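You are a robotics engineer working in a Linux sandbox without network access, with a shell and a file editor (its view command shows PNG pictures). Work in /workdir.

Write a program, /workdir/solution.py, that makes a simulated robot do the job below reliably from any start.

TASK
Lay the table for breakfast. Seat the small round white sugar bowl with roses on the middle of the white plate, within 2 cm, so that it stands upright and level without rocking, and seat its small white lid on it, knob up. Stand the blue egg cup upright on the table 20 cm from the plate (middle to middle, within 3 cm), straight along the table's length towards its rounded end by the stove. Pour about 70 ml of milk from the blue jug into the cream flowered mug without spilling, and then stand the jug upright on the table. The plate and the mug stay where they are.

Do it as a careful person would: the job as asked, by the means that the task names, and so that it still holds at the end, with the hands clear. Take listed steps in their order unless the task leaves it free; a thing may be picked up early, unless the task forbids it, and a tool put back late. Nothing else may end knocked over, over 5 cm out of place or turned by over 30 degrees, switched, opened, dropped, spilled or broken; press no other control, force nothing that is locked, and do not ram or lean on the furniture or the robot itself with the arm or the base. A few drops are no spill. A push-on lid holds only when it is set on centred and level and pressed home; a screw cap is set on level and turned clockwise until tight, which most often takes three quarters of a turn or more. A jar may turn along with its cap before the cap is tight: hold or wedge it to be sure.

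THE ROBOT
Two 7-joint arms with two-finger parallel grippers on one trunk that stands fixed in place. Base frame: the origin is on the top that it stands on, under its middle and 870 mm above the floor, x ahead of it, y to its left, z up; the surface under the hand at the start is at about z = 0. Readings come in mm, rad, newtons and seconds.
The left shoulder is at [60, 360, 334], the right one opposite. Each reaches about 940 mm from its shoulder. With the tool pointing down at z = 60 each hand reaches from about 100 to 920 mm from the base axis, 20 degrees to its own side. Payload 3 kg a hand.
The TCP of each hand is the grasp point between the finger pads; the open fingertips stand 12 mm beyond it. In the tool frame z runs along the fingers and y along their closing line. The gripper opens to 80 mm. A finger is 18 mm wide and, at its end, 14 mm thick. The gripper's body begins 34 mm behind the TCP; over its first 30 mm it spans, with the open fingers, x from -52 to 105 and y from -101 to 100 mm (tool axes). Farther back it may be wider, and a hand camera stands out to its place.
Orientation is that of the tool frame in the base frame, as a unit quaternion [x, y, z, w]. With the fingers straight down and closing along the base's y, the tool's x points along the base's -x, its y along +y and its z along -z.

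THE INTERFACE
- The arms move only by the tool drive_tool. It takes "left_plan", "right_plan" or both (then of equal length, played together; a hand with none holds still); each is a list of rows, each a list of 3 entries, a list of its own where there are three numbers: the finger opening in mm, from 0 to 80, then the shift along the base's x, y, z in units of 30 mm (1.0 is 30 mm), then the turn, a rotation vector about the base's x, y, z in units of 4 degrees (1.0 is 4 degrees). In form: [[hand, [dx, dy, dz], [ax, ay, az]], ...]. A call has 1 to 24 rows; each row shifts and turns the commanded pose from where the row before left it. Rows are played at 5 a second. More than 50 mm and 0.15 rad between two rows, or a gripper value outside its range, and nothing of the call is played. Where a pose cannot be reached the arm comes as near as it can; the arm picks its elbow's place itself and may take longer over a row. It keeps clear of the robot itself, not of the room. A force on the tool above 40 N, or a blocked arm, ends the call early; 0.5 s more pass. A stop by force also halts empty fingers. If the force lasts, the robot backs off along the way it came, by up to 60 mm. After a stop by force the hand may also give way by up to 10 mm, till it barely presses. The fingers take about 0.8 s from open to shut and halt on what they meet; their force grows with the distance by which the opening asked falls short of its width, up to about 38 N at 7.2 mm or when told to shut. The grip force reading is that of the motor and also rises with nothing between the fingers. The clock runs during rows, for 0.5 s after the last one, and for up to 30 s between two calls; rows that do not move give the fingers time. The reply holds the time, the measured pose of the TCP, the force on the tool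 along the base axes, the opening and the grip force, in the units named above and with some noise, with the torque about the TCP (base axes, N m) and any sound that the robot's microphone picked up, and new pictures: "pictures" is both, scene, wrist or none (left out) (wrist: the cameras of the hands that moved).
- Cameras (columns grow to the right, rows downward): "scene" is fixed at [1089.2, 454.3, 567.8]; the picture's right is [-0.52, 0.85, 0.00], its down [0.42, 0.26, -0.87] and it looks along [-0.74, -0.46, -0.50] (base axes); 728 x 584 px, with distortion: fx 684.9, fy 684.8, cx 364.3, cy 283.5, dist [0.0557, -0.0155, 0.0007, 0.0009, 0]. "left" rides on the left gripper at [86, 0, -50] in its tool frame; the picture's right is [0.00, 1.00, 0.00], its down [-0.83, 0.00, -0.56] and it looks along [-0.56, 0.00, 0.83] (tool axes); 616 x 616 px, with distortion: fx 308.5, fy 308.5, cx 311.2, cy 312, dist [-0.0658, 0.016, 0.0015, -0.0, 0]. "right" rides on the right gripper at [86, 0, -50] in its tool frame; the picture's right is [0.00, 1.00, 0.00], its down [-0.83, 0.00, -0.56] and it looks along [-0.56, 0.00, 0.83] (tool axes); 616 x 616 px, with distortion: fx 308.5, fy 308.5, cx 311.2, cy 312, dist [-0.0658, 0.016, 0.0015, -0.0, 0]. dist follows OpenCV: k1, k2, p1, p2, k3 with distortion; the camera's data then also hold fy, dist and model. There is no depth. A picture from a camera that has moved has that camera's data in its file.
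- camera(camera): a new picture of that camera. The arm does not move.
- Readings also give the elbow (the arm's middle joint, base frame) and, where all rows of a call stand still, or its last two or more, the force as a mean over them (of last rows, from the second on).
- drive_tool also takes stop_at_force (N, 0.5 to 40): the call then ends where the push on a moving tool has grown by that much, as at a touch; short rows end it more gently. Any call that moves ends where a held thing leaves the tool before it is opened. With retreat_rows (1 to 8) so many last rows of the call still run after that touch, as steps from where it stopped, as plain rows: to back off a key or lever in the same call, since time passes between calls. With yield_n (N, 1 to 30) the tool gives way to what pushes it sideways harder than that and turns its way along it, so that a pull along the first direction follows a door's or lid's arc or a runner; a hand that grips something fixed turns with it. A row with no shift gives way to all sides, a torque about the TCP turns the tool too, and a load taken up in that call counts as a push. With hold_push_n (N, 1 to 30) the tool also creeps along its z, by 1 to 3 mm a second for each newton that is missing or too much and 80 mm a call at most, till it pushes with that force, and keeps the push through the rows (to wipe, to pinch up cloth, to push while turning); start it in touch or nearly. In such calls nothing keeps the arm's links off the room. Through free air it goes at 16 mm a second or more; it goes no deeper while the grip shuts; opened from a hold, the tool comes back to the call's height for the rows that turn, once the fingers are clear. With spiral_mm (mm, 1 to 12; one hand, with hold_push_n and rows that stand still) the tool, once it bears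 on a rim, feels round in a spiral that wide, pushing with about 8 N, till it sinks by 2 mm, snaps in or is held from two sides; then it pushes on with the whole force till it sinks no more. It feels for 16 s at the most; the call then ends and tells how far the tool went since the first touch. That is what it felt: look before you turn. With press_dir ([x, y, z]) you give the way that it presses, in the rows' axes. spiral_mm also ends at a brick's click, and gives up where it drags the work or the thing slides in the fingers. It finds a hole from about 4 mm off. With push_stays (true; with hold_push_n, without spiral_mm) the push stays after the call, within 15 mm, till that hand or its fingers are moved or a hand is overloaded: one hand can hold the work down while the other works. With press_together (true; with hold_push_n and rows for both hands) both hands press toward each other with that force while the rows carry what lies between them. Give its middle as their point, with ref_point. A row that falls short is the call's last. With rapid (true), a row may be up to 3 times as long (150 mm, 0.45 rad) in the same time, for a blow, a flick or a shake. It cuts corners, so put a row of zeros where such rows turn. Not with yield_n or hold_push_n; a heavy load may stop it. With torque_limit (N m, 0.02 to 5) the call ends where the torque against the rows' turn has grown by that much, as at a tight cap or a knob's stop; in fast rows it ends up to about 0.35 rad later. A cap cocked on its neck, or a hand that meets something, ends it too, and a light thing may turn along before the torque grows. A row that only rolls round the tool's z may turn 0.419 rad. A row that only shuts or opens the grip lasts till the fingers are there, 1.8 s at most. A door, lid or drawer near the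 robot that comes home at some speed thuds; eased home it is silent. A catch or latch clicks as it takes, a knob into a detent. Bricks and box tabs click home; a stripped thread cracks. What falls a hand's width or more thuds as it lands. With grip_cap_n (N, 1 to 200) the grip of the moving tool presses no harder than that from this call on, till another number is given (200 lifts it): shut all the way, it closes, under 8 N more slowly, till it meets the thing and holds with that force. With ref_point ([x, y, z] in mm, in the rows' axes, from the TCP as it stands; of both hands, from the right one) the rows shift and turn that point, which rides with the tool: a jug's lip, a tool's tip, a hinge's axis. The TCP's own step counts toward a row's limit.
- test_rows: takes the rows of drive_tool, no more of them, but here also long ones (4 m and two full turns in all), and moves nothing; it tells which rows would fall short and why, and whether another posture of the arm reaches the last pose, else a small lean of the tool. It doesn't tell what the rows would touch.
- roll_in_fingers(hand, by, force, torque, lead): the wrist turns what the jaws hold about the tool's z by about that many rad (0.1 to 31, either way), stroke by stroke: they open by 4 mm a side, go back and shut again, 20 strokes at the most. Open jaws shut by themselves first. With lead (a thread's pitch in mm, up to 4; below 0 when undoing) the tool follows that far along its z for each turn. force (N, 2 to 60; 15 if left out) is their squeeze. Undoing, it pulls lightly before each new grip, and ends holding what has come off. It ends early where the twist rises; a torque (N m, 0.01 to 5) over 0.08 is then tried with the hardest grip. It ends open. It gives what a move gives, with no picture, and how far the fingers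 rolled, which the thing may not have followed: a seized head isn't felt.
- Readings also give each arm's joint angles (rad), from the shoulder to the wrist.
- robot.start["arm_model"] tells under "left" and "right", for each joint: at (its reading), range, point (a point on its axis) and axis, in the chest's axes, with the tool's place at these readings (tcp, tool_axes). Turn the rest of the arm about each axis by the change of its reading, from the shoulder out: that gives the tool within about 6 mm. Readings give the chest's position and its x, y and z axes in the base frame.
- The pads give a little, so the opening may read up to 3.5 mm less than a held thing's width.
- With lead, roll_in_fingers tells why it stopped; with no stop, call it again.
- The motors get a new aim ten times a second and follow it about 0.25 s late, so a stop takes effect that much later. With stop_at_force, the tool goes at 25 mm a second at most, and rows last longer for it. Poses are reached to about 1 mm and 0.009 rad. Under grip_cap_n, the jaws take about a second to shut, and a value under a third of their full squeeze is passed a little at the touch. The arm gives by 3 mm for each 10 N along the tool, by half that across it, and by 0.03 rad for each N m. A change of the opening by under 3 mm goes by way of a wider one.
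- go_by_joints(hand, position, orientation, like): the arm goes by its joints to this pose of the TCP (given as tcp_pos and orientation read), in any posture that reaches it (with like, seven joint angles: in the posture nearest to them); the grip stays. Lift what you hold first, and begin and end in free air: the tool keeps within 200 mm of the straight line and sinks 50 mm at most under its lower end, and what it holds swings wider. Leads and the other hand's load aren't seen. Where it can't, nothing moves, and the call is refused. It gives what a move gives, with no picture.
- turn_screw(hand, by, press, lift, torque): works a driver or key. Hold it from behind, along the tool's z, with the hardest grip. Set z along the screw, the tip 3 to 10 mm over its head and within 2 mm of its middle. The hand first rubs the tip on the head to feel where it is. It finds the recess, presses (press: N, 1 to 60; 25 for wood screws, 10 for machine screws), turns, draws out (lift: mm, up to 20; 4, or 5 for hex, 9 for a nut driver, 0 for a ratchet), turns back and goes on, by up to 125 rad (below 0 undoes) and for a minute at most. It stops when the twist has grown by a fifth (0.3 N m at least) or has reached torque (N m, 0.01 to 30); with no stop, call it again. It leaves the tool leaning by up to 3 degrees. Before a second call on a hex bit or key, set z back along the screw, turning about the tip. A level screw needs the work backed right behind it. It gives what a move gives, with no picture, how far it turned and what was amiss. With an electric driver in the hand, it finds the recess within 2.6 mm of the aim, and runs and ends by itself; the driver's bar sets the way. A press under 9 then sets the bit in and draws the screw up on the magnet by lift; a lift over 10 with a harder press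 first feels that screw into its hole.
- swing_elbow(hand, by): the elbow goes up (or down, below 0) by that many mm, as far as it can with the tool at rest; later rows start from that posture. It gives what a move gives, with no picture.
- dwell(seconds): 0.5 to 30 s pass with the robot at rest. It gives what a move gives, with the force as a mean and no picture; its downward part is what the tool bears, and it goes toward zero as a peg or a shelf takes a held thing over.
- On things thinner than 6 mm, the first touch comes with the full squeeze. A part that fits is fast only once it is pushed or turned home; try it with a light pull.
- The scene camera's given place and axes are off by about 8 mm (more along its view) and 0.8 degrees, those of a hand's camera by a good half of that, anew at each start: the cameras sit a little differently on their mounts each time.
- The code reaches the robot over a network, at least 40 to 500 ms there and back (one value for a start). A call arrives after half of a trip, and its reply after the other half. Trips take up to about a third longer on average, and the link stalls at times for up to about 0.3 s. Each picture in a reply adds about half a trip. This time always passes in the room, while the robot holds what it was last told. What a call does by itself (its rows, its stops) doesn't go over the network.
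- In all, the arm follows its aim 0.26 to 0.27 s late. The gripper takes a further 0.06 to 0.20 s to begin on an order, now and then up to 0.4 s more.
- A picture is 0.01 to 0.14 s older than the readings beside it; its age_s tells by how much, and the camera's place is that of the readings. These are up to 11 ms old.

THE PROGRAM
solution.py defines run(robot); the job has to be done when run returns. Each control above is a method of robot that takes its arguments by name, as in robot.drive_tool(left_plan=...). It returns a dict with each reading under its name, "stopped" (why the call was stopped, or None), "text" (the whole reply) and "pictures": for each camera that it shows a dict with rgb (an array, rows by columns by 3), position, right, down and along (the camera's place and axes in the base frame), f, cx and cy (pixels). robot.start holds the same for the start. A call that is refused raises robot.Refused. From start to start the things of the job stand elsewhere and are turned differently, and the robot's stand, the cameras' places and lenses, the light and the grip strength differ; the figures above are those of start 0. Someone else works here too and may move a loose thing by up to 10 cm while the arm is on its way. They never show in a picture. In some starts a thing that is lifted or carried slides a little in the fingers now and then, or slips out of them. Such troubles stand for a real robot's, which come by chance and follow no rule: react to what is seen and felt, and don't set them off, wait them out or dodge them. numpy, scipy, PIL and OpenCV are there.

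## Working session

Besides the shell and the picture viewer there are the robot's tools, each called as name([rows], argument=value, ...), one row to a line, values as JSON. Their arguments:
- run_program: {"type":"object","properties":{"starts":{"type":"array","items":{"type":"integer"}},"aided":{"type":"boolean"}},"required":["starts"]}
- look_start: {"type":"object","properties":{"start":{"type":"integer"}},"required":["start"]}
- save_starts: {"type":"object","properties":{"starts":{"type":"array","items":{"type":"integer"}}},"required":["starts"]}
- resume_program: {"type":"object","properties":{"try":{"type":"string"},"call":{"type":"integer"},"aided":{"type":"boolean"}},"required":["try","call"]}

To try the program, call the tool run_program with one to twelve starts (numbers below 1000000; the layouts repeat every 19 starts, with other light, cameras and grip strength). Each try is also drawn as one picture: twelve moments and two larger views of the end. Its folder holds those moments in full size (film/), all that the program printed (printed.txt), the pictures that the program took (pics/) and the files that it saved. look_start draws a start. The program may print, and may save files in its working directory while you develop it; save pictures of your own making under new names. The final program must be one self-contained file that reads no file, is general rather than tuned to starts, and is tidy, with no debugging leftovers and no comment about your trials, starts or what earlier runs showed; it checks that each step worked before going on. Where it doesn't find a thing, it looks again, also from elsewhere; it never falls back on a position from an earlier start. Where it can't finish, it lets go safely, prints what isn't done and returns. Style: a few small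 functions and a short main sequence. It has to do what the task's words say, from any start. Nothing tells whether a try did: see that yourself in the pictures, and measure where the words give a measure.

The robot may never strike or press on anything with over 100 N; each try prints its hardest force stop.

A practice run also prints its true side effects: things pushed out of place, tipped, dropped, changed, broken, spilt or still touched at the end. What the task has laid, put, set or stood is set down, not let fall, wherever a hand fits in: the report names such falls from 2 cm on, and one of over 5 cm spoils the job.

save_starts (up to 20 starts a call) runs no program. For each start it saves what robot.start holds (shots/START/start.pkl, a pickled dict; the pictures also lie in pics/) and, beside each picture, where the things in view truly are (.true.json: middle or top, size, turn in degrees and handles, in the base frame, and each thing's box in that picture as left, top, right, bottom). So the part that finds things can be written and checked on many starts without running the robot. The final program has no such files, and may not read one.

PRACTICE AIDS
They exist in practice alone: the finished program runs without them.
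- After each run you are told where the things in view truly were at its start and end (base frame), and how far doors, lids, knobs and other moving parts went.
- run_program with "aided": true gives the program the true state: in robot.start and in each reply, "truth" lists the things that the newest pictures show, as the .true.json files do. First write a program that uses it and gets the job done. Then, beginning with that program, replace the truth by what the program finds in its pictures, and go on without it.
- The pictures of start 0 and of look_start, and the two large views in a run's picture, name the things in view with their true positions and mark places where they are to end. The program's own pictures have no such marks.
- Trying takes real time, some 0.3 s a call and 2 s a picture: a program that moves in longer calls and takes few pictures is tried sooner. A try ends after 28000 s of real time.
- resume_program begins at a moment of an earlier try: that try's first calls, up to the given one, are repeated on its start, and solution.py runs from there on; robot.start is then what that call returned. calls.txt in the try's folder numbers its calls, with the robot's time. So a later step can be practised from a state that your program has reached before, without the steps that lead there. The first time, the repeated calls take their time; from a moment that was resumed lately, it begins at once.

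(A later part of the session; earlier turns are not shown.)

```bash
cd /workdir; ls; wc -l src/*.py solution.py; cat dev/mk.sh
```

```text
__pycache__
dev
pics
runs
shots
solution.py
src
src_v1
start0
  244 src/a_motion.py
  115 src/b_plan.py
  217 src/c_see.py
  252 src/d_job.py
  912 solution.py
 1740 total
#!/bin/bash
# mk.sh log|final
cd /workdir
cat src/a_motion.py src/b_plan.py src/c_see.py src/d_job.py > solution.py
[ $1 = log ] && cat dev/aid.py >> solution.py
python -m py_compile solution.py && wc -l solution.py; date
```

```bash
cd /workdir; cat src/a_motion.py
```

```text
"""Lay the table for breakfast: bowl on the plate, lid on the bowl, egg cup beside the plate, milk in the mug.

Lengths are in mm and angles in degrees. A pose is a 4 x 4 matrix in the base frame. A thing's pose lies under
its upright axis, with x towards the jug's spout, the mug's handle or one of the bowl's handles.
"""
from collections import namedtuple
from itertools import product

import cv2
import numpy as np
from scipy.ndimage import maximum_filter1d
from scipy.spatial.transform import Rotation as Rot, Slerp

STEPS = ('bowl', 'lid', 'cup', 'milk')
STANDS_BY = {'bowl': 'plate', 'lid': 'bowl', 'cup': 'plate'}
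# The radius and the height of the room that each thing takes up.
SIZES = {'plate': (100, 20), 'bowl': (55, 78), 'lid': (40, 42), 'cup': (26, 62), 'jug': (42, 100), 'mug': (37, 64)}
# Height of the pads' middle on the thing, the opening that they come with, and the width that they then hold.
Hold = namedtuple('Hold', 'z opening least most')
HOLDS = {'bowl': Hold(62.5, 80, 65, 78), 'lid': Hold(38, 36, 1.5, 19), 'cup': Hold(46.5, 80, 42, 54),
         'jug': Hold(84, 80, 55, 70), 'jug wall': Hold(82, 24, 2.5, 10)}
PLATE_WELL, LID_SEAT, JUG_LIP, CUP_DISTANCE = 6, 75, (39, 0, 100), 200
LIFT, CARRY_HEIGHT, CLEAR_HEIGHT, HOVER = 30, 140, 210, 50
MILK_ML, NEWTONS_PER_ML, ML_PER_DEGREE = 70, 0.0101, 5

# The jug, and the hand with its wrist, as balls in their own frames (x, y, z, radius).
JUG = np.array([(0, 0, 42, 38), (0, 0, 26, 34), (-50, 0, 60, 28)])
HAND = np.array([(0, y, -64, 32) for y in (-72, -36, 0, 36, 72)]
                + [(80, 0, -58, 28), (-32, 0, -56, 24), (0, 0, -120, 55), (0, 0, -180, 60), (0, 0, -240, 60)])
# The pole between the arms, and their bases, as upright cylinders (x, y, radius, bottom, top).
POLE = [(-12, 0, 50, 0, 125), (30, 0, 32, 80, 120)] + [(-0.18 * z, 0, 26, z - 40, z + 40) for z in range(160, 800, 80)]
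BASES = [(x, y, radius, 0, top) for x, radius, top in ((60, 92, 400), (-20, 92, 150)) for y in (360, -360)]


class Setback(Exception):
    """A step did not go as it should."""


def frame(x=0, y=0, z=0, yaw=0, tilt=0):
    """The pose that is shifted, turned about z and then tilted about its own y."""
    pose = np.eye(4)
    pose[:3, :3] = Rot.from_euler('ZY', [yaw, tilt], degrees=True).as_matrix()
    pose[:3, 3] = x, y, z
    return pose


def raised(pose, by):
    return frame(z=by) @ pose


def heading(pose):
    return np.degrees(np.arctan2(pose[1, 0], pose[0, 0]))


def turn_between(first, last):
    return (heading(last) - heading(first) + 180) % 360 - 180


def apart(first, last):
    return np.linalg.norm(first[:3, 3] - last[:3, 3])


def steps_between(poses):
    """The shifts and the turns (rotation vectors) from each pose to the next."""
    poses = np.asarray(poses)
    turns = Rot.from_matrix(poses[1:, :3, :3] @ poses[:-1, :3, :3].transpose(0, 2, 1))
    return np.diff(poses[:, :3, 3], axis=0), turns.as_rotvec(degrees=True)


def eased(poses, step, turn):
    """Poses at most a step and a turn apart along the given ones, starting and ending slowly."""
    poses = np.asarray(poses)
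    shifts, turns = (np.linalg.norm(part, axis=1) for part in steps_between(poses))
    marks = np.r_[0, np.cumsum(np.maximum(shifts / step, turns / turn) + 1e-6)]
    times = np.cumsum([0, 1 / 3, 2 / 3] + [1] * int(marks[-1] - 1) + [2 / 3, 1 / 3])
    times = np.minimum(times / times[-1], 1) * marks[-1]
    path = np.tile(np.eye(4), (len(times), 1, 1))
    path[:, :3, :3] = Slerp(marks, Rot.from_matrix(poses[:, :3, :3]))(times).as_matrix()
    path[:, :3, 3] = np.transpose([np.interp(times, marks, poses[:, axis, 3]) for axis in range(3)])
    return path


class Chain:
    """The kinematics of one arm, for many postures at once."""

    def __init__(self, model, chest):
        self.at, self.axes = np.array(model['at']), np.array(model['axis'])
        self.points, self.tcp = np.add(model['point'], chest), np.add(model['tcp'], chest)
        self.tool = np.transpose(model['tool_axes'])
        self.low, self.high = np.transpose(model['range'])
        self.low[3] = 0.5  # short of a straight elbow
        self.shoulder = self.points[0]

    def forward(self, joints):
        turn, shift, points, axes = np.tile(np.eye(3), (len(joints), 1, 1)), 0, [], []
        for angle, point, axis in zip((joints - self.at).T[..., None, None], self.points, self.axes):
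            points.append(turn @ point + shift)
            axes.append(turn @ axis)
            cross = np.cross(np.eye(3), axis)
            turn = turn @ (np.eye(3) + np.sin(angle) * cross + (1 - np.cos(angle)) * (cross @ cross))
            shift = points[-1] - turn @ point
        return turn @ self.tcp + shift, turn @ self.tool, np.stack(points, 1), np.stack(axes, 1)

    def elbow_up(self, poses):
        """Plain postures from which to solve for the poses."""
        wrist = poses[:, :3, 3] - 210 * poses[:, :3, 2] - self.shoulder
        bearing, sense = np.arctan2(wrist[:, 1], wrist[:, 0]), self.axes[0, 2]
        roll = sense * (bearing - np.arctan2(-poses[:, 0, 1], poses[:, 1, 1]))
        middle = (self.low[6] + self.high[6]) / 2
        joints = np.tile([0, 0, 0, 2.1, 0, 1.2, 0], (len(poses), 1))
        joints[:, 0], joints[:, 6] = sense * bearing, (roll - middle + np.pi) % (2 * np.pi) + middle - np.pi
        return joints

    def solve(self, poses, joints, rounds):
        """Joint angles for the poses, the joints' places, and the margin (rad) to the limits, below 0 if out of reach."""
        for left in range(rounds, 0, -1):
            tcp, tool, points, axes = self.forward(joints)
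            twist = np.cross(tool, poses[:, :3, :3], axis=1).sum(2) / 2
            error = np.c_[(poses[:, :3, 3] - tcp) / 300, twist]
            rates = np.concatenate([np.cross(axes, tcp[:, None] - points) / 300, axes], 2)
            offset = (2 * joints - self.low - self.high) / (self.high - self.low)
            drift = -(0.3 * offset ** 7 + joints * [0, 0, 0.15, 0, 0.05, 0, 0]) * (left > 3)
            need = error - np.einsum('nji,nj->ni', rates, drift)
            damped = rates.transpose(0, 2, 1) @ rates + 1e-3 * np.eye(6)
            change = drift + (rates @ np.linalg.solve(damped, need[..., None]))[..., 0]
            change /= np.maximum(1, abs(change).max(1, keepdims=True) / 0.4)
            joints = np.clip(joints + change, self.low, self.high)
        margin = np.minimum(joints - self.low, self.high - joints).min(1)
        return joints, points, np.where(np.linalg.norm(error, axis=1) < 0.01, margin, -1)

    def posture(self, pose):
        return self.solve(pose[None], self.elbow_up(pose[None]), 40)[0][0]


class Arm:
    """One arm with its fingers and camera."""

    def __init__(self, robot, side):
        self.robot, self.side, self.reply = robot, side, robot.start
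        self.chain = Chain(robot.start['arm_model'][side], robot.start['chest position'])
        self.outward = np.sign(self.chain.shoulder[1])
        self.opening, self.camera_shift = 80, None

    def read(self, name):
        return self.reply[f'{self.side}_{name}']

    @property
    def pose(self):
        pose = frame(*self.read('tcp_pos'))
        pose[:3, :3] = Rot.from_quat(self.read('orientation')).as_matrix()
        return pose

    def is_at(self, pose):
        shift, twist = steps_between([self.pose, pose])
        return np.linalg.norm(shift) < 8 and np.linalg.norm(twist) < 3

    def plan(self, poses):
        return [[self.opening, list(shift / 30), list(turn / 4)] for shift, turn in zip(*steps_between(poses))]

    def drive(self, rows, **options):
        self.reply = self.robot.drive_tool(**{f'{self.side}_plan': rows}, **options)
        return self.reply['stopped']

    def travel(self, poses, step, turn, **options):
        """Go along the poses and tell why the arm stopped, if it did."""
        path = eased([self.pose, *poses], step, turn)
        for first in range(0, len(path) - 1, 24):
            part = path[first:first + 25]
            if self.drive(self.plan(part), **options):
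                return self.reply['stopped']
            if not self.is_at(part[-1]):
                return 'it fell short'
        return None

    def move(self, *poses, step=30, turn=6, **options):
        why = self.travel(poses, step, turn, **options)
        if why:
            raise Setback(f'the {self.side} arm stopped: {why}')

    def touch(self, *poses, force):
        """Go slowly along the poses till the hand meets something; tell how far above the last one it ended."""
        why = self.travel(poses, 20, 4, stop_at_force=force)
        if why and 'as was asked' not in why:
            raise Setback(f'the {self.side} arm stopped: {why}')
        return self.pose[2, 3] - poses[-1][2, 3]

    def can_follow(self, poses):
        reply = self.robot.test_rows(**{f'{self.side}_plan': self.plan([self.pose, *poses])})
        return not any('fall short' in key for key in reply)

    def swing(self, pose):
        """A way to the pose on which the joints turn evenly."""
        tcp, tool, _, _ = self.chain.forward(np.linspace(self.read('joint angles'), self.chain.posture(pose), 6)[1:-1])
        return [*np.block([[tool, tcp[..., None]], [np.tile([0, 0, 0, 1], (len(tcp), 1, 1))]]), pose]

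    def jump(self, pose):
        """Go through free air to the pose, with the elbow up."""
        try:
            self.reply = self.robot.go_by_joints(hand=self.side, position=list(pose[:3, 3]),
                                                 orientation=list(Rot.from_matrix(pose[:3, :3]).as_quat()),
                                                 like=list(self.chain.posture(pose)))
        except self.robot.Refused:
            self.move(*self.swing(pose), step=45, turn=8)
        if not self.is_at(pose):
            raise Setback(f'the {self.side} arm stopped on its way')

    def park(self):
        pose = frame(330, 400 * self.outward, 620, 90 * self.outward, 195)
        if not self.is_at(pose):
            self.jump(pose)
        if self.read('width') < 78:
            self.fingers(80)

    def fingers(self, opening, **options):
        self.opening = opening
        self.drive([[opening, [0, 0, 0], [0, 0, 0]]], **options)

    def holds(self, name):
        return self.opening == 0 and HOLDS[name].least < self.read('width') < HOLDS[name].most

    def weigh(self, seconds):
        self.reply = self.robot.dwell(seconds=seconds)
        if np.hypot(*self.read('mean force')[:2]) > 0.7:
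            raise Setback(f'something pushes against the {self.side} hand')
        return -self.read('mean force')[2]

    def picture(self):
        return self.robot.camera(camera=self.side)['pictures'][self.side]

    def view(self):
        return View(self.picture(), self.camera_shift)

    def look_around(self, shift):
        """Views of the table from the parking place and two more; the first ones also calibrate the camera."""
        shots = [(self.picture(), self.pose)]
        for y in (410, 130):
            self.jump(frame(385 + shift, (y - shift) * self.outward, 420, 0, 206 - shift / 10))
            shots.append((self.picture(), self.pose))
        self.park()
        if self.camera_shift is None:
            self.camera_shift = camera_shift(shots)
        return [View(picture, self.camera_shift) for picture, _ in shots]
```

```bash
cd /workdir; cat src/b_plan.py
```

```text
def grasps(hold):
    """The ways to take a hold, as tool poses in the thing's frame, each with a cost."""
    if hold == 'jug wall':  # beside the handle, with the hand leaning back from the mug
        ways = [(28.5, 141 * side, 90 * side, 20, 0) for side in (1, -1)]
    else:  # from two sides, clear of any handles
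        offs = {'bowl': (0, 25, -25, 50, -50), 'jug': (0, 30, -30)}.get(hold, range(0, 180, 30))
        ways = [(0, 0, half + off, lean, abs(off) / 200 * (hold in ('bowl', 'jug')))
                for half, off, lean in product((0, 180), offs, (0, 15, -15, 25, -25, 33, -33))]
    return [(frame(yaw=bearing) @ frame(radius, 0, HOLDS[hold].z, spin, 180 + lean) @ frame(z=-3.5), cost + (lean / 55) ** 2)
            for radius, bearing, spin, lean, cost in ways]


def cylinders(things, but=None):
    """The room that the things take up, as upright cylinders (x, y, radius, bottom, top)."""
    bodies = [(name, *pose[:2, 3], SIZES[name][0], 0, pose[2, 3] + SIZES[name][1]) for name, pose in things.items()]
    handles = [(name, *(things[name] @ (x, 0, 0, 1))[:2], 22, 0, top) for name, x, top in (('jug', -56, 93), ('mug', 54, 60))]
    return [body for name, *body in bodies + handles if name != but]


def gap(centres, radii, obstacles):
    """For each set of balls, the least distance to the upright cylinders."""
    x, y, radius, bottom, top = np.transpose(obstacles)
    beside = np.hypot(centres[..., :1] - x, centres[..., 1:2] - y) - radius
    off = np.maximum(centres[..., 2:] - top, bottom - centres[..., 2:])
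    return (np.hypot(np.maximum(beside, 0), np.maximum(off, 0)).min(2) - radii).min(1)


def carries(start, end, turn, obstacles):
    """Ways for a thing from the start to over the end, with their costs: straight or bent away from the robot,
    and either just above what stands near the way or high enough for the hand to pass over it all."""
    shares = np.linspace(0, 1, 25)
    x, y, radius, _, top = np.transpose(obstacles)
    for bend in (0, 130):
        points = np.linspace(start[:2, 3], end[:2], len(shares)) + np.outer(np.sin(np.pi * shares), (bend, 0))
        near = np.hypot(points[:, :1] - x, points[:, 1:] - y) < radius + 90
        low = LIFT + maximum_filter1d((top * near).max(1), 7)
        for heights in (low, np.maximum(low, CARRY_HEIGHT)):
            way = [frame(*points[at], heights[at], heading(start) + turn * shares[at]) for at in range(0, 25, 4)]
            yield [start, *way], abs(turn) / 1500 + bend / 2000 + heights.mean() / 700


def put_routes(start, goal, obstacles, turns=(0, 60, -60, 120, -120, 180, -180)):
    return [(way + [frame(*goal, heading(way[-1]))], cost) for turn in turns for way, cost in carries(start, goal, turn, obstacles)]


def pouring_pose(mug, yaw, tilt):
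    """The jug's pose at a tilt, with its lip just before the mug's middle and lower the more it tilts."""
    height = np.interp(tilt, [0, 25, 50, 58, 68], [195, 160, 114, 103, 94])
    return frame(*mug + (0, 0, height), yaw) @ frame(-8, tilt=tilt) @ frame(*np.negative(JUG_LIP))


def pour_routes(start, mug, obstacles, turns=range(-180, 181, 15)):
    """Ways to pour, which start to tilt the jug over the mug or, where room is short, to one side of it."""
    routes, tilts = [], (0, 12, 25, 33, 42, 47, 52, 58, 64, 70, 77)
    asides = [np.zeros(3)] + [(frame(yaw=yaw) @ (150, 0, 20, 1))[:3] for yaw in range(-90, 91, 45)]
    for turn, aside in product(turns, asides):
        poses = np.array([pouring_pose(mug + aside * np.interp(tilt, [0, 25, 52], [1, 0.75, 0]), heading(start) + turn, tilt)
                          for tilt in tilts])
        if gap(placed(JUG, poses), JUG[:, 3], obstacles + POLE + BASES).min() > 8:
            routes += [(way + list(poses[2::2]), cost + 0.2 * aside.any())
                       for way, cost in carries(start, poses[0, :3, 3], turn, obstacles)]
    return routes


def placed(balls, poses):
    return balls[:, :3] @ poses[:, :3, :3].transpose(0, 2, 1) + poses[:, None, :3, 3]


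def ease(arm, paths, opening, obstacles, wall):
    """How easily the arm follows each path of tool poses: 1 with room to spare, 0 or less if it cannot."""
    fingers = [(0, side * (opening / 2 + out), z, 12) for side in (1, -1) for out, z in ((5, 0), (16, -22))]
    balls = np.r_[HAND, fingers]
    x, y, z = arm.chain.shoulder
    body = POLE + [(x, -y, 70, 0, 750), (x + 33, -y * 0.82, 60, z - 60, z + 60), (x - 70, -y, 80, 0, 120), (x - 70, y, 80, 0, 120)]
    score, alive, joints = np.ones(len(paths)), np.arange(len(paths)), arm.chain.elbow_up(paths[:, 0])
    for index in range(paths.shape[1]):
        joints, points, margin = arm.chain.solve(paths[alive, index], joints, 8 if index else 20)
        hand, before = (placed(balls, paths[alive, at]) for at in (index, max(index - 1, 0)))
        centres = np.concatenate([hand, np.linspace(points[:, 3], points[:, 5], 5, axis=1)], 1)
        radii = np.r_[balls[:, 3], [62] * 5]
        room = np.min([gap(centres, radii, obstacles), gap((hand + before) / 2, balls[:, 3], obstacles),
                       (centres[..., 2] + 5 - radii).min(1), (wall[2] - centres[..., :2] @ wall[:2] - radii).min(1)], axis=0)
        near_self = np.min([gap(centres, radii, body), gap(hand, balls[:, 3], [(x, y, 70, 0, z)]),
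                            np.hypot(points[:, 5, 0] - x, points[:, 5, 1] - y) - 175], axis=0)
        score[alive] = np.min([score[alive], (margin + 0.02) / 0.2, room / 25, (near_self + 10) / 45], axis=0)
        alive, joints = alive[score[alive] > 0], joints[score[alive] > 0]
    return score


def over(poses):
    """Where the tool starts and ends a reach for a thing: above all things and clear of the robot."""
    poses = poses @ frame(z=-HOVER)
    poses[..., :3, 3] = np.maximum(poses[..., :3, 3], (190, -np.inf, CLEAR_HEIGHT))
    return poses


Plan = namedtuple('Plan', 'score arm hold grasp route')


def plans(arms, hold, routes, obstacles, wall, few=6):
    """For each arm and grasp the easiest few of the routes, the best first."""
    if not routes:
        return []
    routes, costs = (np.array(part) for part in zip(*routes))
    holds, found = grasps(hold), []
    paths = np.concatenate([routes @ grasp for grasp, _ in holds])
    paths = np.concatenate([over(paths[:, :1]), paths], axis=1)
    for arm in arms:
        scores = ease(arm, paths, HOLDS[hold].opening, obstacles, wall).reshape(len(holds), len(routes))
        scores = np.where(scores > 0, scores - costs, -np.inf)
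        found += [Plan(row[index] - cost, arm, hold, grasp, routes[index])
                  for row, (grasp, cost) in zip(scores, holds) for index in np.argsort(-row)[:few] if np.isfinite(row[index])]
    return sorted(found, key=lambda plan: -plan.score)
```

```bash
cd /workdir; cat src/c_see.py
```

```text
def circle(radius, z, spout=0):
    angles = np.linspace(-np.pi, np.pi, 121)
    radius = radius + spout * np.exp(-(angles / 0.345) ** 2)
    return np.c_[radius * np.cos(angles), radius * np.sin(angles), z + 0 * angles]


def handle(corners, radius):
    return [([(x, 0, z) for x, z in corners], beside) for beside in (radius, -radius)]


def outline(*lines):
    """Cut lines (corners, how far beside them their edge shows) into short pieces: both ends and that distance."""
    pieces = []
    for corners, beside in lines:
        marks = np.r_[0, np.cumsum(np.linalg.norm(np.diff(corners, axis=0), axis=1))]
        cuts = np.linspace(0, marks[-1], int(marks[-1] / 3) + 2)
        points = np.transpose([np.interp(cuts, marks, axis) for axis in np.transpose(corners)])
        pieces += [(first, last, beside) for first, last in zip(points, points[1:])]
    return [np.array(part) for part in zip(*pieces)]


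BOWL_BODY = [(circle(26, 25), 21.5), *handle([(40, 75), (45.5, 74), (44.5, 50), (51.5, 31)], 2.4)]
OUTLINES = {
    'plate': outline((circle(99.9, 19.3), 0)),
    'bowl': outline(*[(circle(37.4, 78.7), 0)] * 2, *BOWL_BODY),
    'covered bowl': outline(*[(circle(40, 80), 0)] * 2, *BOWL_BODY),
    'lid': outline((circle(40, 5), 0)),
    'cup': outline(*[(circle(23, 61.7), 0)] * 2, (circle(8.8, 42.7), 15), (circle(20.5, 0), 0)),
    'mug': outline(*[(circle(32.9, 62.3), 0)] * 2, (circle(34.4, 7), 0),
                   *handle([(38, 52), (54, 52), (65, 46), (68, 33), (62, 19), (49, 12)], 5.6)),
    'jug': outline(*[(circle(29.5, 100, spout=8), 0)] * 2, (circle(8, 34), 29),
                   *handle([(-36, 85), (-49, 88), (-63, 82), (-72, 65), (-67, 47), (-53, 31), (-41, 27)], 6))}
TURNS = {'bowl': 90, 'covered bowl': 90, 'mug': 180, 'jug': 180}
# The edges of the open finger pads, in the tool frame.
PADS = outline(*[([(x, side * y, z) for x, y, z in line], 0) for side in (1, -1) for line in (
    [(8.8, 42, 10.2), (8.8, 48, 10.2)], [(8.8, 49.5, 8), (8.8, 49.5, -4.5)], [(8.8, 41, -4.9), (8.8, 49, -4.9)],
    [(7, 48.5, -4.9), (-7, 48.5, -4.9)], [(-8.8, 41, -4.9), (-8.8, 47.5, -4.9)])])


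def edges(colours):
    """The edges of brightness and tint in a picture, as vectors at twice their angle: of length 1 unless faint."""
    colours = cv2.GaussianBlur(3 * colours - 2 * colours.mean(2, keepdims=True), (0, 0), 0.9)
    slopes = cv2.Sobel(colours, -1, 1, 0) + 1j * cv2.Sobel(colours, -1, 0, 1)
    doubled = (slopes ** 2).mean(2) / ((abs(slopes) ** 2).mean(2) + 0.075 ** 2)
    return np.dstack([doubled.real, doubled.imag]).astype(np.float32)


def sample(image, pixels, border=cv2.BORDER_CONSTANT):
    """The image at a table of pixels, given as complex numbers."""
    return cv2.remap(image, np.float32(pixels.real), np.float32(pixels.imag), cv2.INTER_LINEAR, borderMode=border)


def grid(*spans):
    return np.stack(np.meshgrid(*spans, indexing='ij'), -1)


def shifted(pose, reach, step):
    """The pose shifted over a grid that reaches so far along x, y and z."""
    offsets = grid(*(step * np.arange(-int(far / step), int(far / step) + 1) for far in reach)).reshape(-1, 3)
    poses = np.tile(pose, (len(offsets), 1, 1))
    poses[:, :3, 3] += offsets
    return poses


class View:
    """A picture from a hand's camera, which sits off its given place by a shift along its own axes."""

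    def __init__(self, picture, shift):
        self.colours = np.log(picture['rgb'] + np.float32(20))
        self.edges = edges(self.colours)
        self.white = np.percentile(self.colours[:400], 80, axis=(0, 1))
        self.axes = np.array([picture[key] for key in ('right', 'down', 'along')])
        self.position, self.dist = picture['position'] + shift @ self.axes, picture['dist']
        self.focal, self.centre = picture['f'], complex(picture['cx'] - 0.5, picture['cy'] - 0.5)

    def project(self, points):
        """The points' pixels as complex numbers, and the pixels per mm there."""
        right, down, depth = np.moveaxis((points - self.position) @ self.axes.T, -1, 0)
        depth = np.maximum(depth, np.hypot(right, down) / 1.8 + 1)
        x, y, (k1, k2, p1, p2, k3) = right / depth, down / depth, self.dist
        r2 = x * x + y * y
        gain = 1 + r2 * (k1 + r2 * (k2 + r2 * k3)) + 2 * (p1 * y + p2 * x)
        return self.centre + self.focal * ((x + 1j * y) * gain + complex(p2, p1) * r2), self.focal / depth

    def shows(self, points):
        """Whether the points lie in the picture, ahead of the fingers."""
        pixels = self.project(points)[0]
        return (0 < pixels.real) & (pixels.real < self.colours.shape[1]) & (0 < pixels.imag) & (pixels.imag < 430)

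    def unhidden(self, pieces, pose, centre, radius):
        """The pieces of an outline that lie in the picture and not behind a ball."""
        points = placed(pieces[0], pose[None])[0]
        rays = points - self.position
        misses = np.linalg.norm(np.cross(rays, centre - self.position), axis=1) / np.linalg.norm(rays, axis=1)
        return [part[self.shows(points) & (misses > radius)] for part in pieces]

    def shades(self, points):
        """The logarithms of the colours at a table of points, against the white of the table."""
        return sample(self.colours, self.project(points)[0], cv2.BORDER_REPLICATE) - np.float32(self.white)

    def support(self, pieces, poses):
        """How well the picture's edges follow an outline in each of the poses."""
        if len(poses) > 4000:
            return np.concatenate([self.support(pieces, part) for part in np.array_split(poses, 2)])
        (first, scale), (last, _) = (self.project(placed(ends, poses)) for ends in pieces[:2])
        across = 1j * (last - first) / (abs(last - first) + 1e-6)
        found = sample(self.edges, (first + last) / 2 + across * pieces[2] * scale)
        return (found[..., 0] * (across ** 2).real + found[..., 1] * (across ** 2).imag).mean(1)

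    def fit(self, pieces, pose, reach):
        """Shift the pose to where the outline fits best, and tell how well it fits."""
        step = 1.5 / self.project(pose[:3, 3])[1]
        for reach, step in ((reach, step), (np.minimum(reach, step), step / 4)):
            poses = shifted(pose, reach, step)
            scores = self.support(pieces, poses)
            pose = poses[scores.argmax()]
        return pose, scores.max()


def camera_shift(shots):
    """How a camera sits off its given place, from where the open finger pads show in pictures (with the tool's poses)."""
    views, shift = [(View(picture, np.zeros(3)), tool) for picture, tool in shots], np.zeros(3)
    for reach, step in ((16, 0.7), (1, 0.15)):
        trials = shift + shifted(frame(), [reach] * 3, step)[:, :3, 3] * (1, 1, 1.6)
        scores = 0
        for view, tool in views:
            poses = np.tile(tool, (len(trials), 1, 1))
            poses[:, :3, 3] -= trials @ view.axes
            scores += view.support(PADS, poses)
        shift = trials[scores.argmax()]
    return shift


def locate(views, kind, guess, reach, turn):
    """The pose near a guess that fits the views best, and how well it fits the two clearest of them."""
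    pieces, poses = OUTLINES[kind], [guess] * len(views)
    sides = [frame(), frame(yaw=180)] if 'bowl' in kind else [frame()]  # one of the bowl's two handles may be hidden
    for reach, turn in ((reach, turn), (np.minimum(reach, 3), min(turn, 6)), (np.minimum(reach, 1), 0)):
        poses, scores = zip(*(view.fit(pieces, pose, reach) for view, pose in zip(views, poses)))
        turns = np.array([frame(yaw=yaw) for yaw in np.linspace(-turn, turn, 1 + min(4 * turn, 120))])
        best = sum(np.max([view.support(pieces, pose @ turns @ side) for side in sides], axis=0)
                   for view, pose in zip(views, poses)).argmax()
        poses = [pose @ turns[best] for pose in poses]
    return np.average(poses, 0, np.maximum(scores, 0.01) ** 2), np.mean(sorted(scores)[-2:])


def rim_spots(views, kind):
    """The likeliest places on the table for a thing, going by its rim alone."""
    radius, _, height = abs(OUTLINES[kind][0][0])
    cells = grid(np.arange(-140, 720, 2), np.arange(-900, 900, 2), [height])[:, :, 0]
    around = (grid(*[np.arange(-52, 53)] * 2) @ (2j, 2))
    ring = np.exp(-((abs(around) - radius) / 2) ** 2)
    ring = ring / ring.sum() * np.exp(2j * np.angle(around))
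    votes = []
    for view in views:
        found = edges(view.shades(cells)) * view.shows(cells)[..., None]
        vote = cv2.filter2D(found[..., 0], -1, ring.real) + cv2.filter2D(found[..., 1], -1, ring.imag)
        votes.append(cv2.dilate(vote, np.ones((5, 5))))
    total = cv2.GaussianBlur(np.sort(votes, axis=0)[-3:].sum(0), (0, 0), 1.5)
    peaks = total == cv2.dilate(total, np.ones((25, 25)))
    return list(cells[peaks][np.argsort(-total[peaks])[:5], :2])


def colours_suit(views, kind, pose):
    """The jug and the egg cup are blue and nothing else is; the open bowl is dark inside and the lid is not."""
    radius, _, height = abs(OUTLINES[kind][0][0])
    body = placed(np.concatenate([circle(radius * 0.8, height * share) for share in (0.2, 0.5, 0.8)]), pose[None])
    mouth = placed(np.concatenate([circle(radius * share, height) for share in (0.2, 0.5, 0.7)]), pose[None])
    blue = np.mean([view.shades(body) @ (-1, 0, 1) > 0.4 for view in views])
    dark = np.percentile([np.percentile(view.shades(mouth)[..., 1], 20) for view in views], 20) < -0.62
    if kind in ('jug', 'cup'):
        return blue > 0.07
    return blue < 0.15 and dark == {'bowl': True, 'covered bowl': False, 'lid': False}.get(kind, dark)


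def sightings(views, kind, plate):
    """The places where a kind of thing may stand, on the table or on the plate, each with how well it fits."""
    middle = [] if plate is None else [plate[:2, 3]]
    for spot in rim_spots(views, kind) * (kind != 'covered bowl') + middle * ('bowl' in kind):
        guess = frame(*spot, PLATE_WELL * any(np.hypot(*(spot - at)) < 70 for at in middle))
        seen_in = [view for view in views if view.shows(raised(guess, 50)[:3, 3])]
        if len(seen_in) > 1:
            pose, score = locate(seen_in, kind, guess, (8, 8, 0), TURNS.get(kind, 0))
            if score > (0.45 if 'bowl' in kind else 0.58) and colours_suit(seen_in, kind, pose):
                yield score, kind, pose


def find_things(views):
    """The poses of the things that the views show, by name."""
    things = {}
    for kinds in (['plate'], ['jug'], ['cup'], ['mug', 'bowl', 'covered bowl'], ['lid']):
        found = [sighting for kind in kinds for sighting in sightings(views, kind, things.get('plate'))]
        for _, kind, pose in sorted(found, key=lambda sighting: -sighting[0]):
            names = {'bowl': pose, 'lid': raised(pose, LID_SEAT)} if kind == 'covered bowl' else {kind: pose}
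            taken = [other for name, other in things.items() if name != 'plate']
            if not names.keys() & things.keys() and all(np.hypot(*(pose - other)[:2, 3]) > 55 for other in taken):
                things.update(names)
    return things


def find_square_end(views):
    """The table's square end, where its whole width stops along one line: the way out over it, and how far it is."""
    found = []
    for view, yaw in product(views, [side + off for side in (90, -90) for off in range(-20, 21)]):
        way = frame(yaw=yaw)[:3, 0]
        outward = np.arange(250, 1000, 3)
        points = (330, 0, 0) + grid(outward, np.arange(-150, 151, 15)) @ [way, np.cross(way, (0, 0, 1))]
        light = np.clip(view.shades(points).mean(2), -0.8, -0.2)
        drop = (light[:-2] - light[2:] + light[:-2] - np.roll(light, -10, 0)[:-2]) * view.shows(points)[2:]
        steps = np.sort(drop, axis=1)[:, :-2].mean(1)
        found.append((steps.max(), way[:2], outward[steps.argmax() + 1] + 330 * way[0]))
    step, way, distance = max(found, key=lambda end: end[0])
    if step < 0.3:
        raise Setback("the table's ends are not seen")
    return way, distance
```

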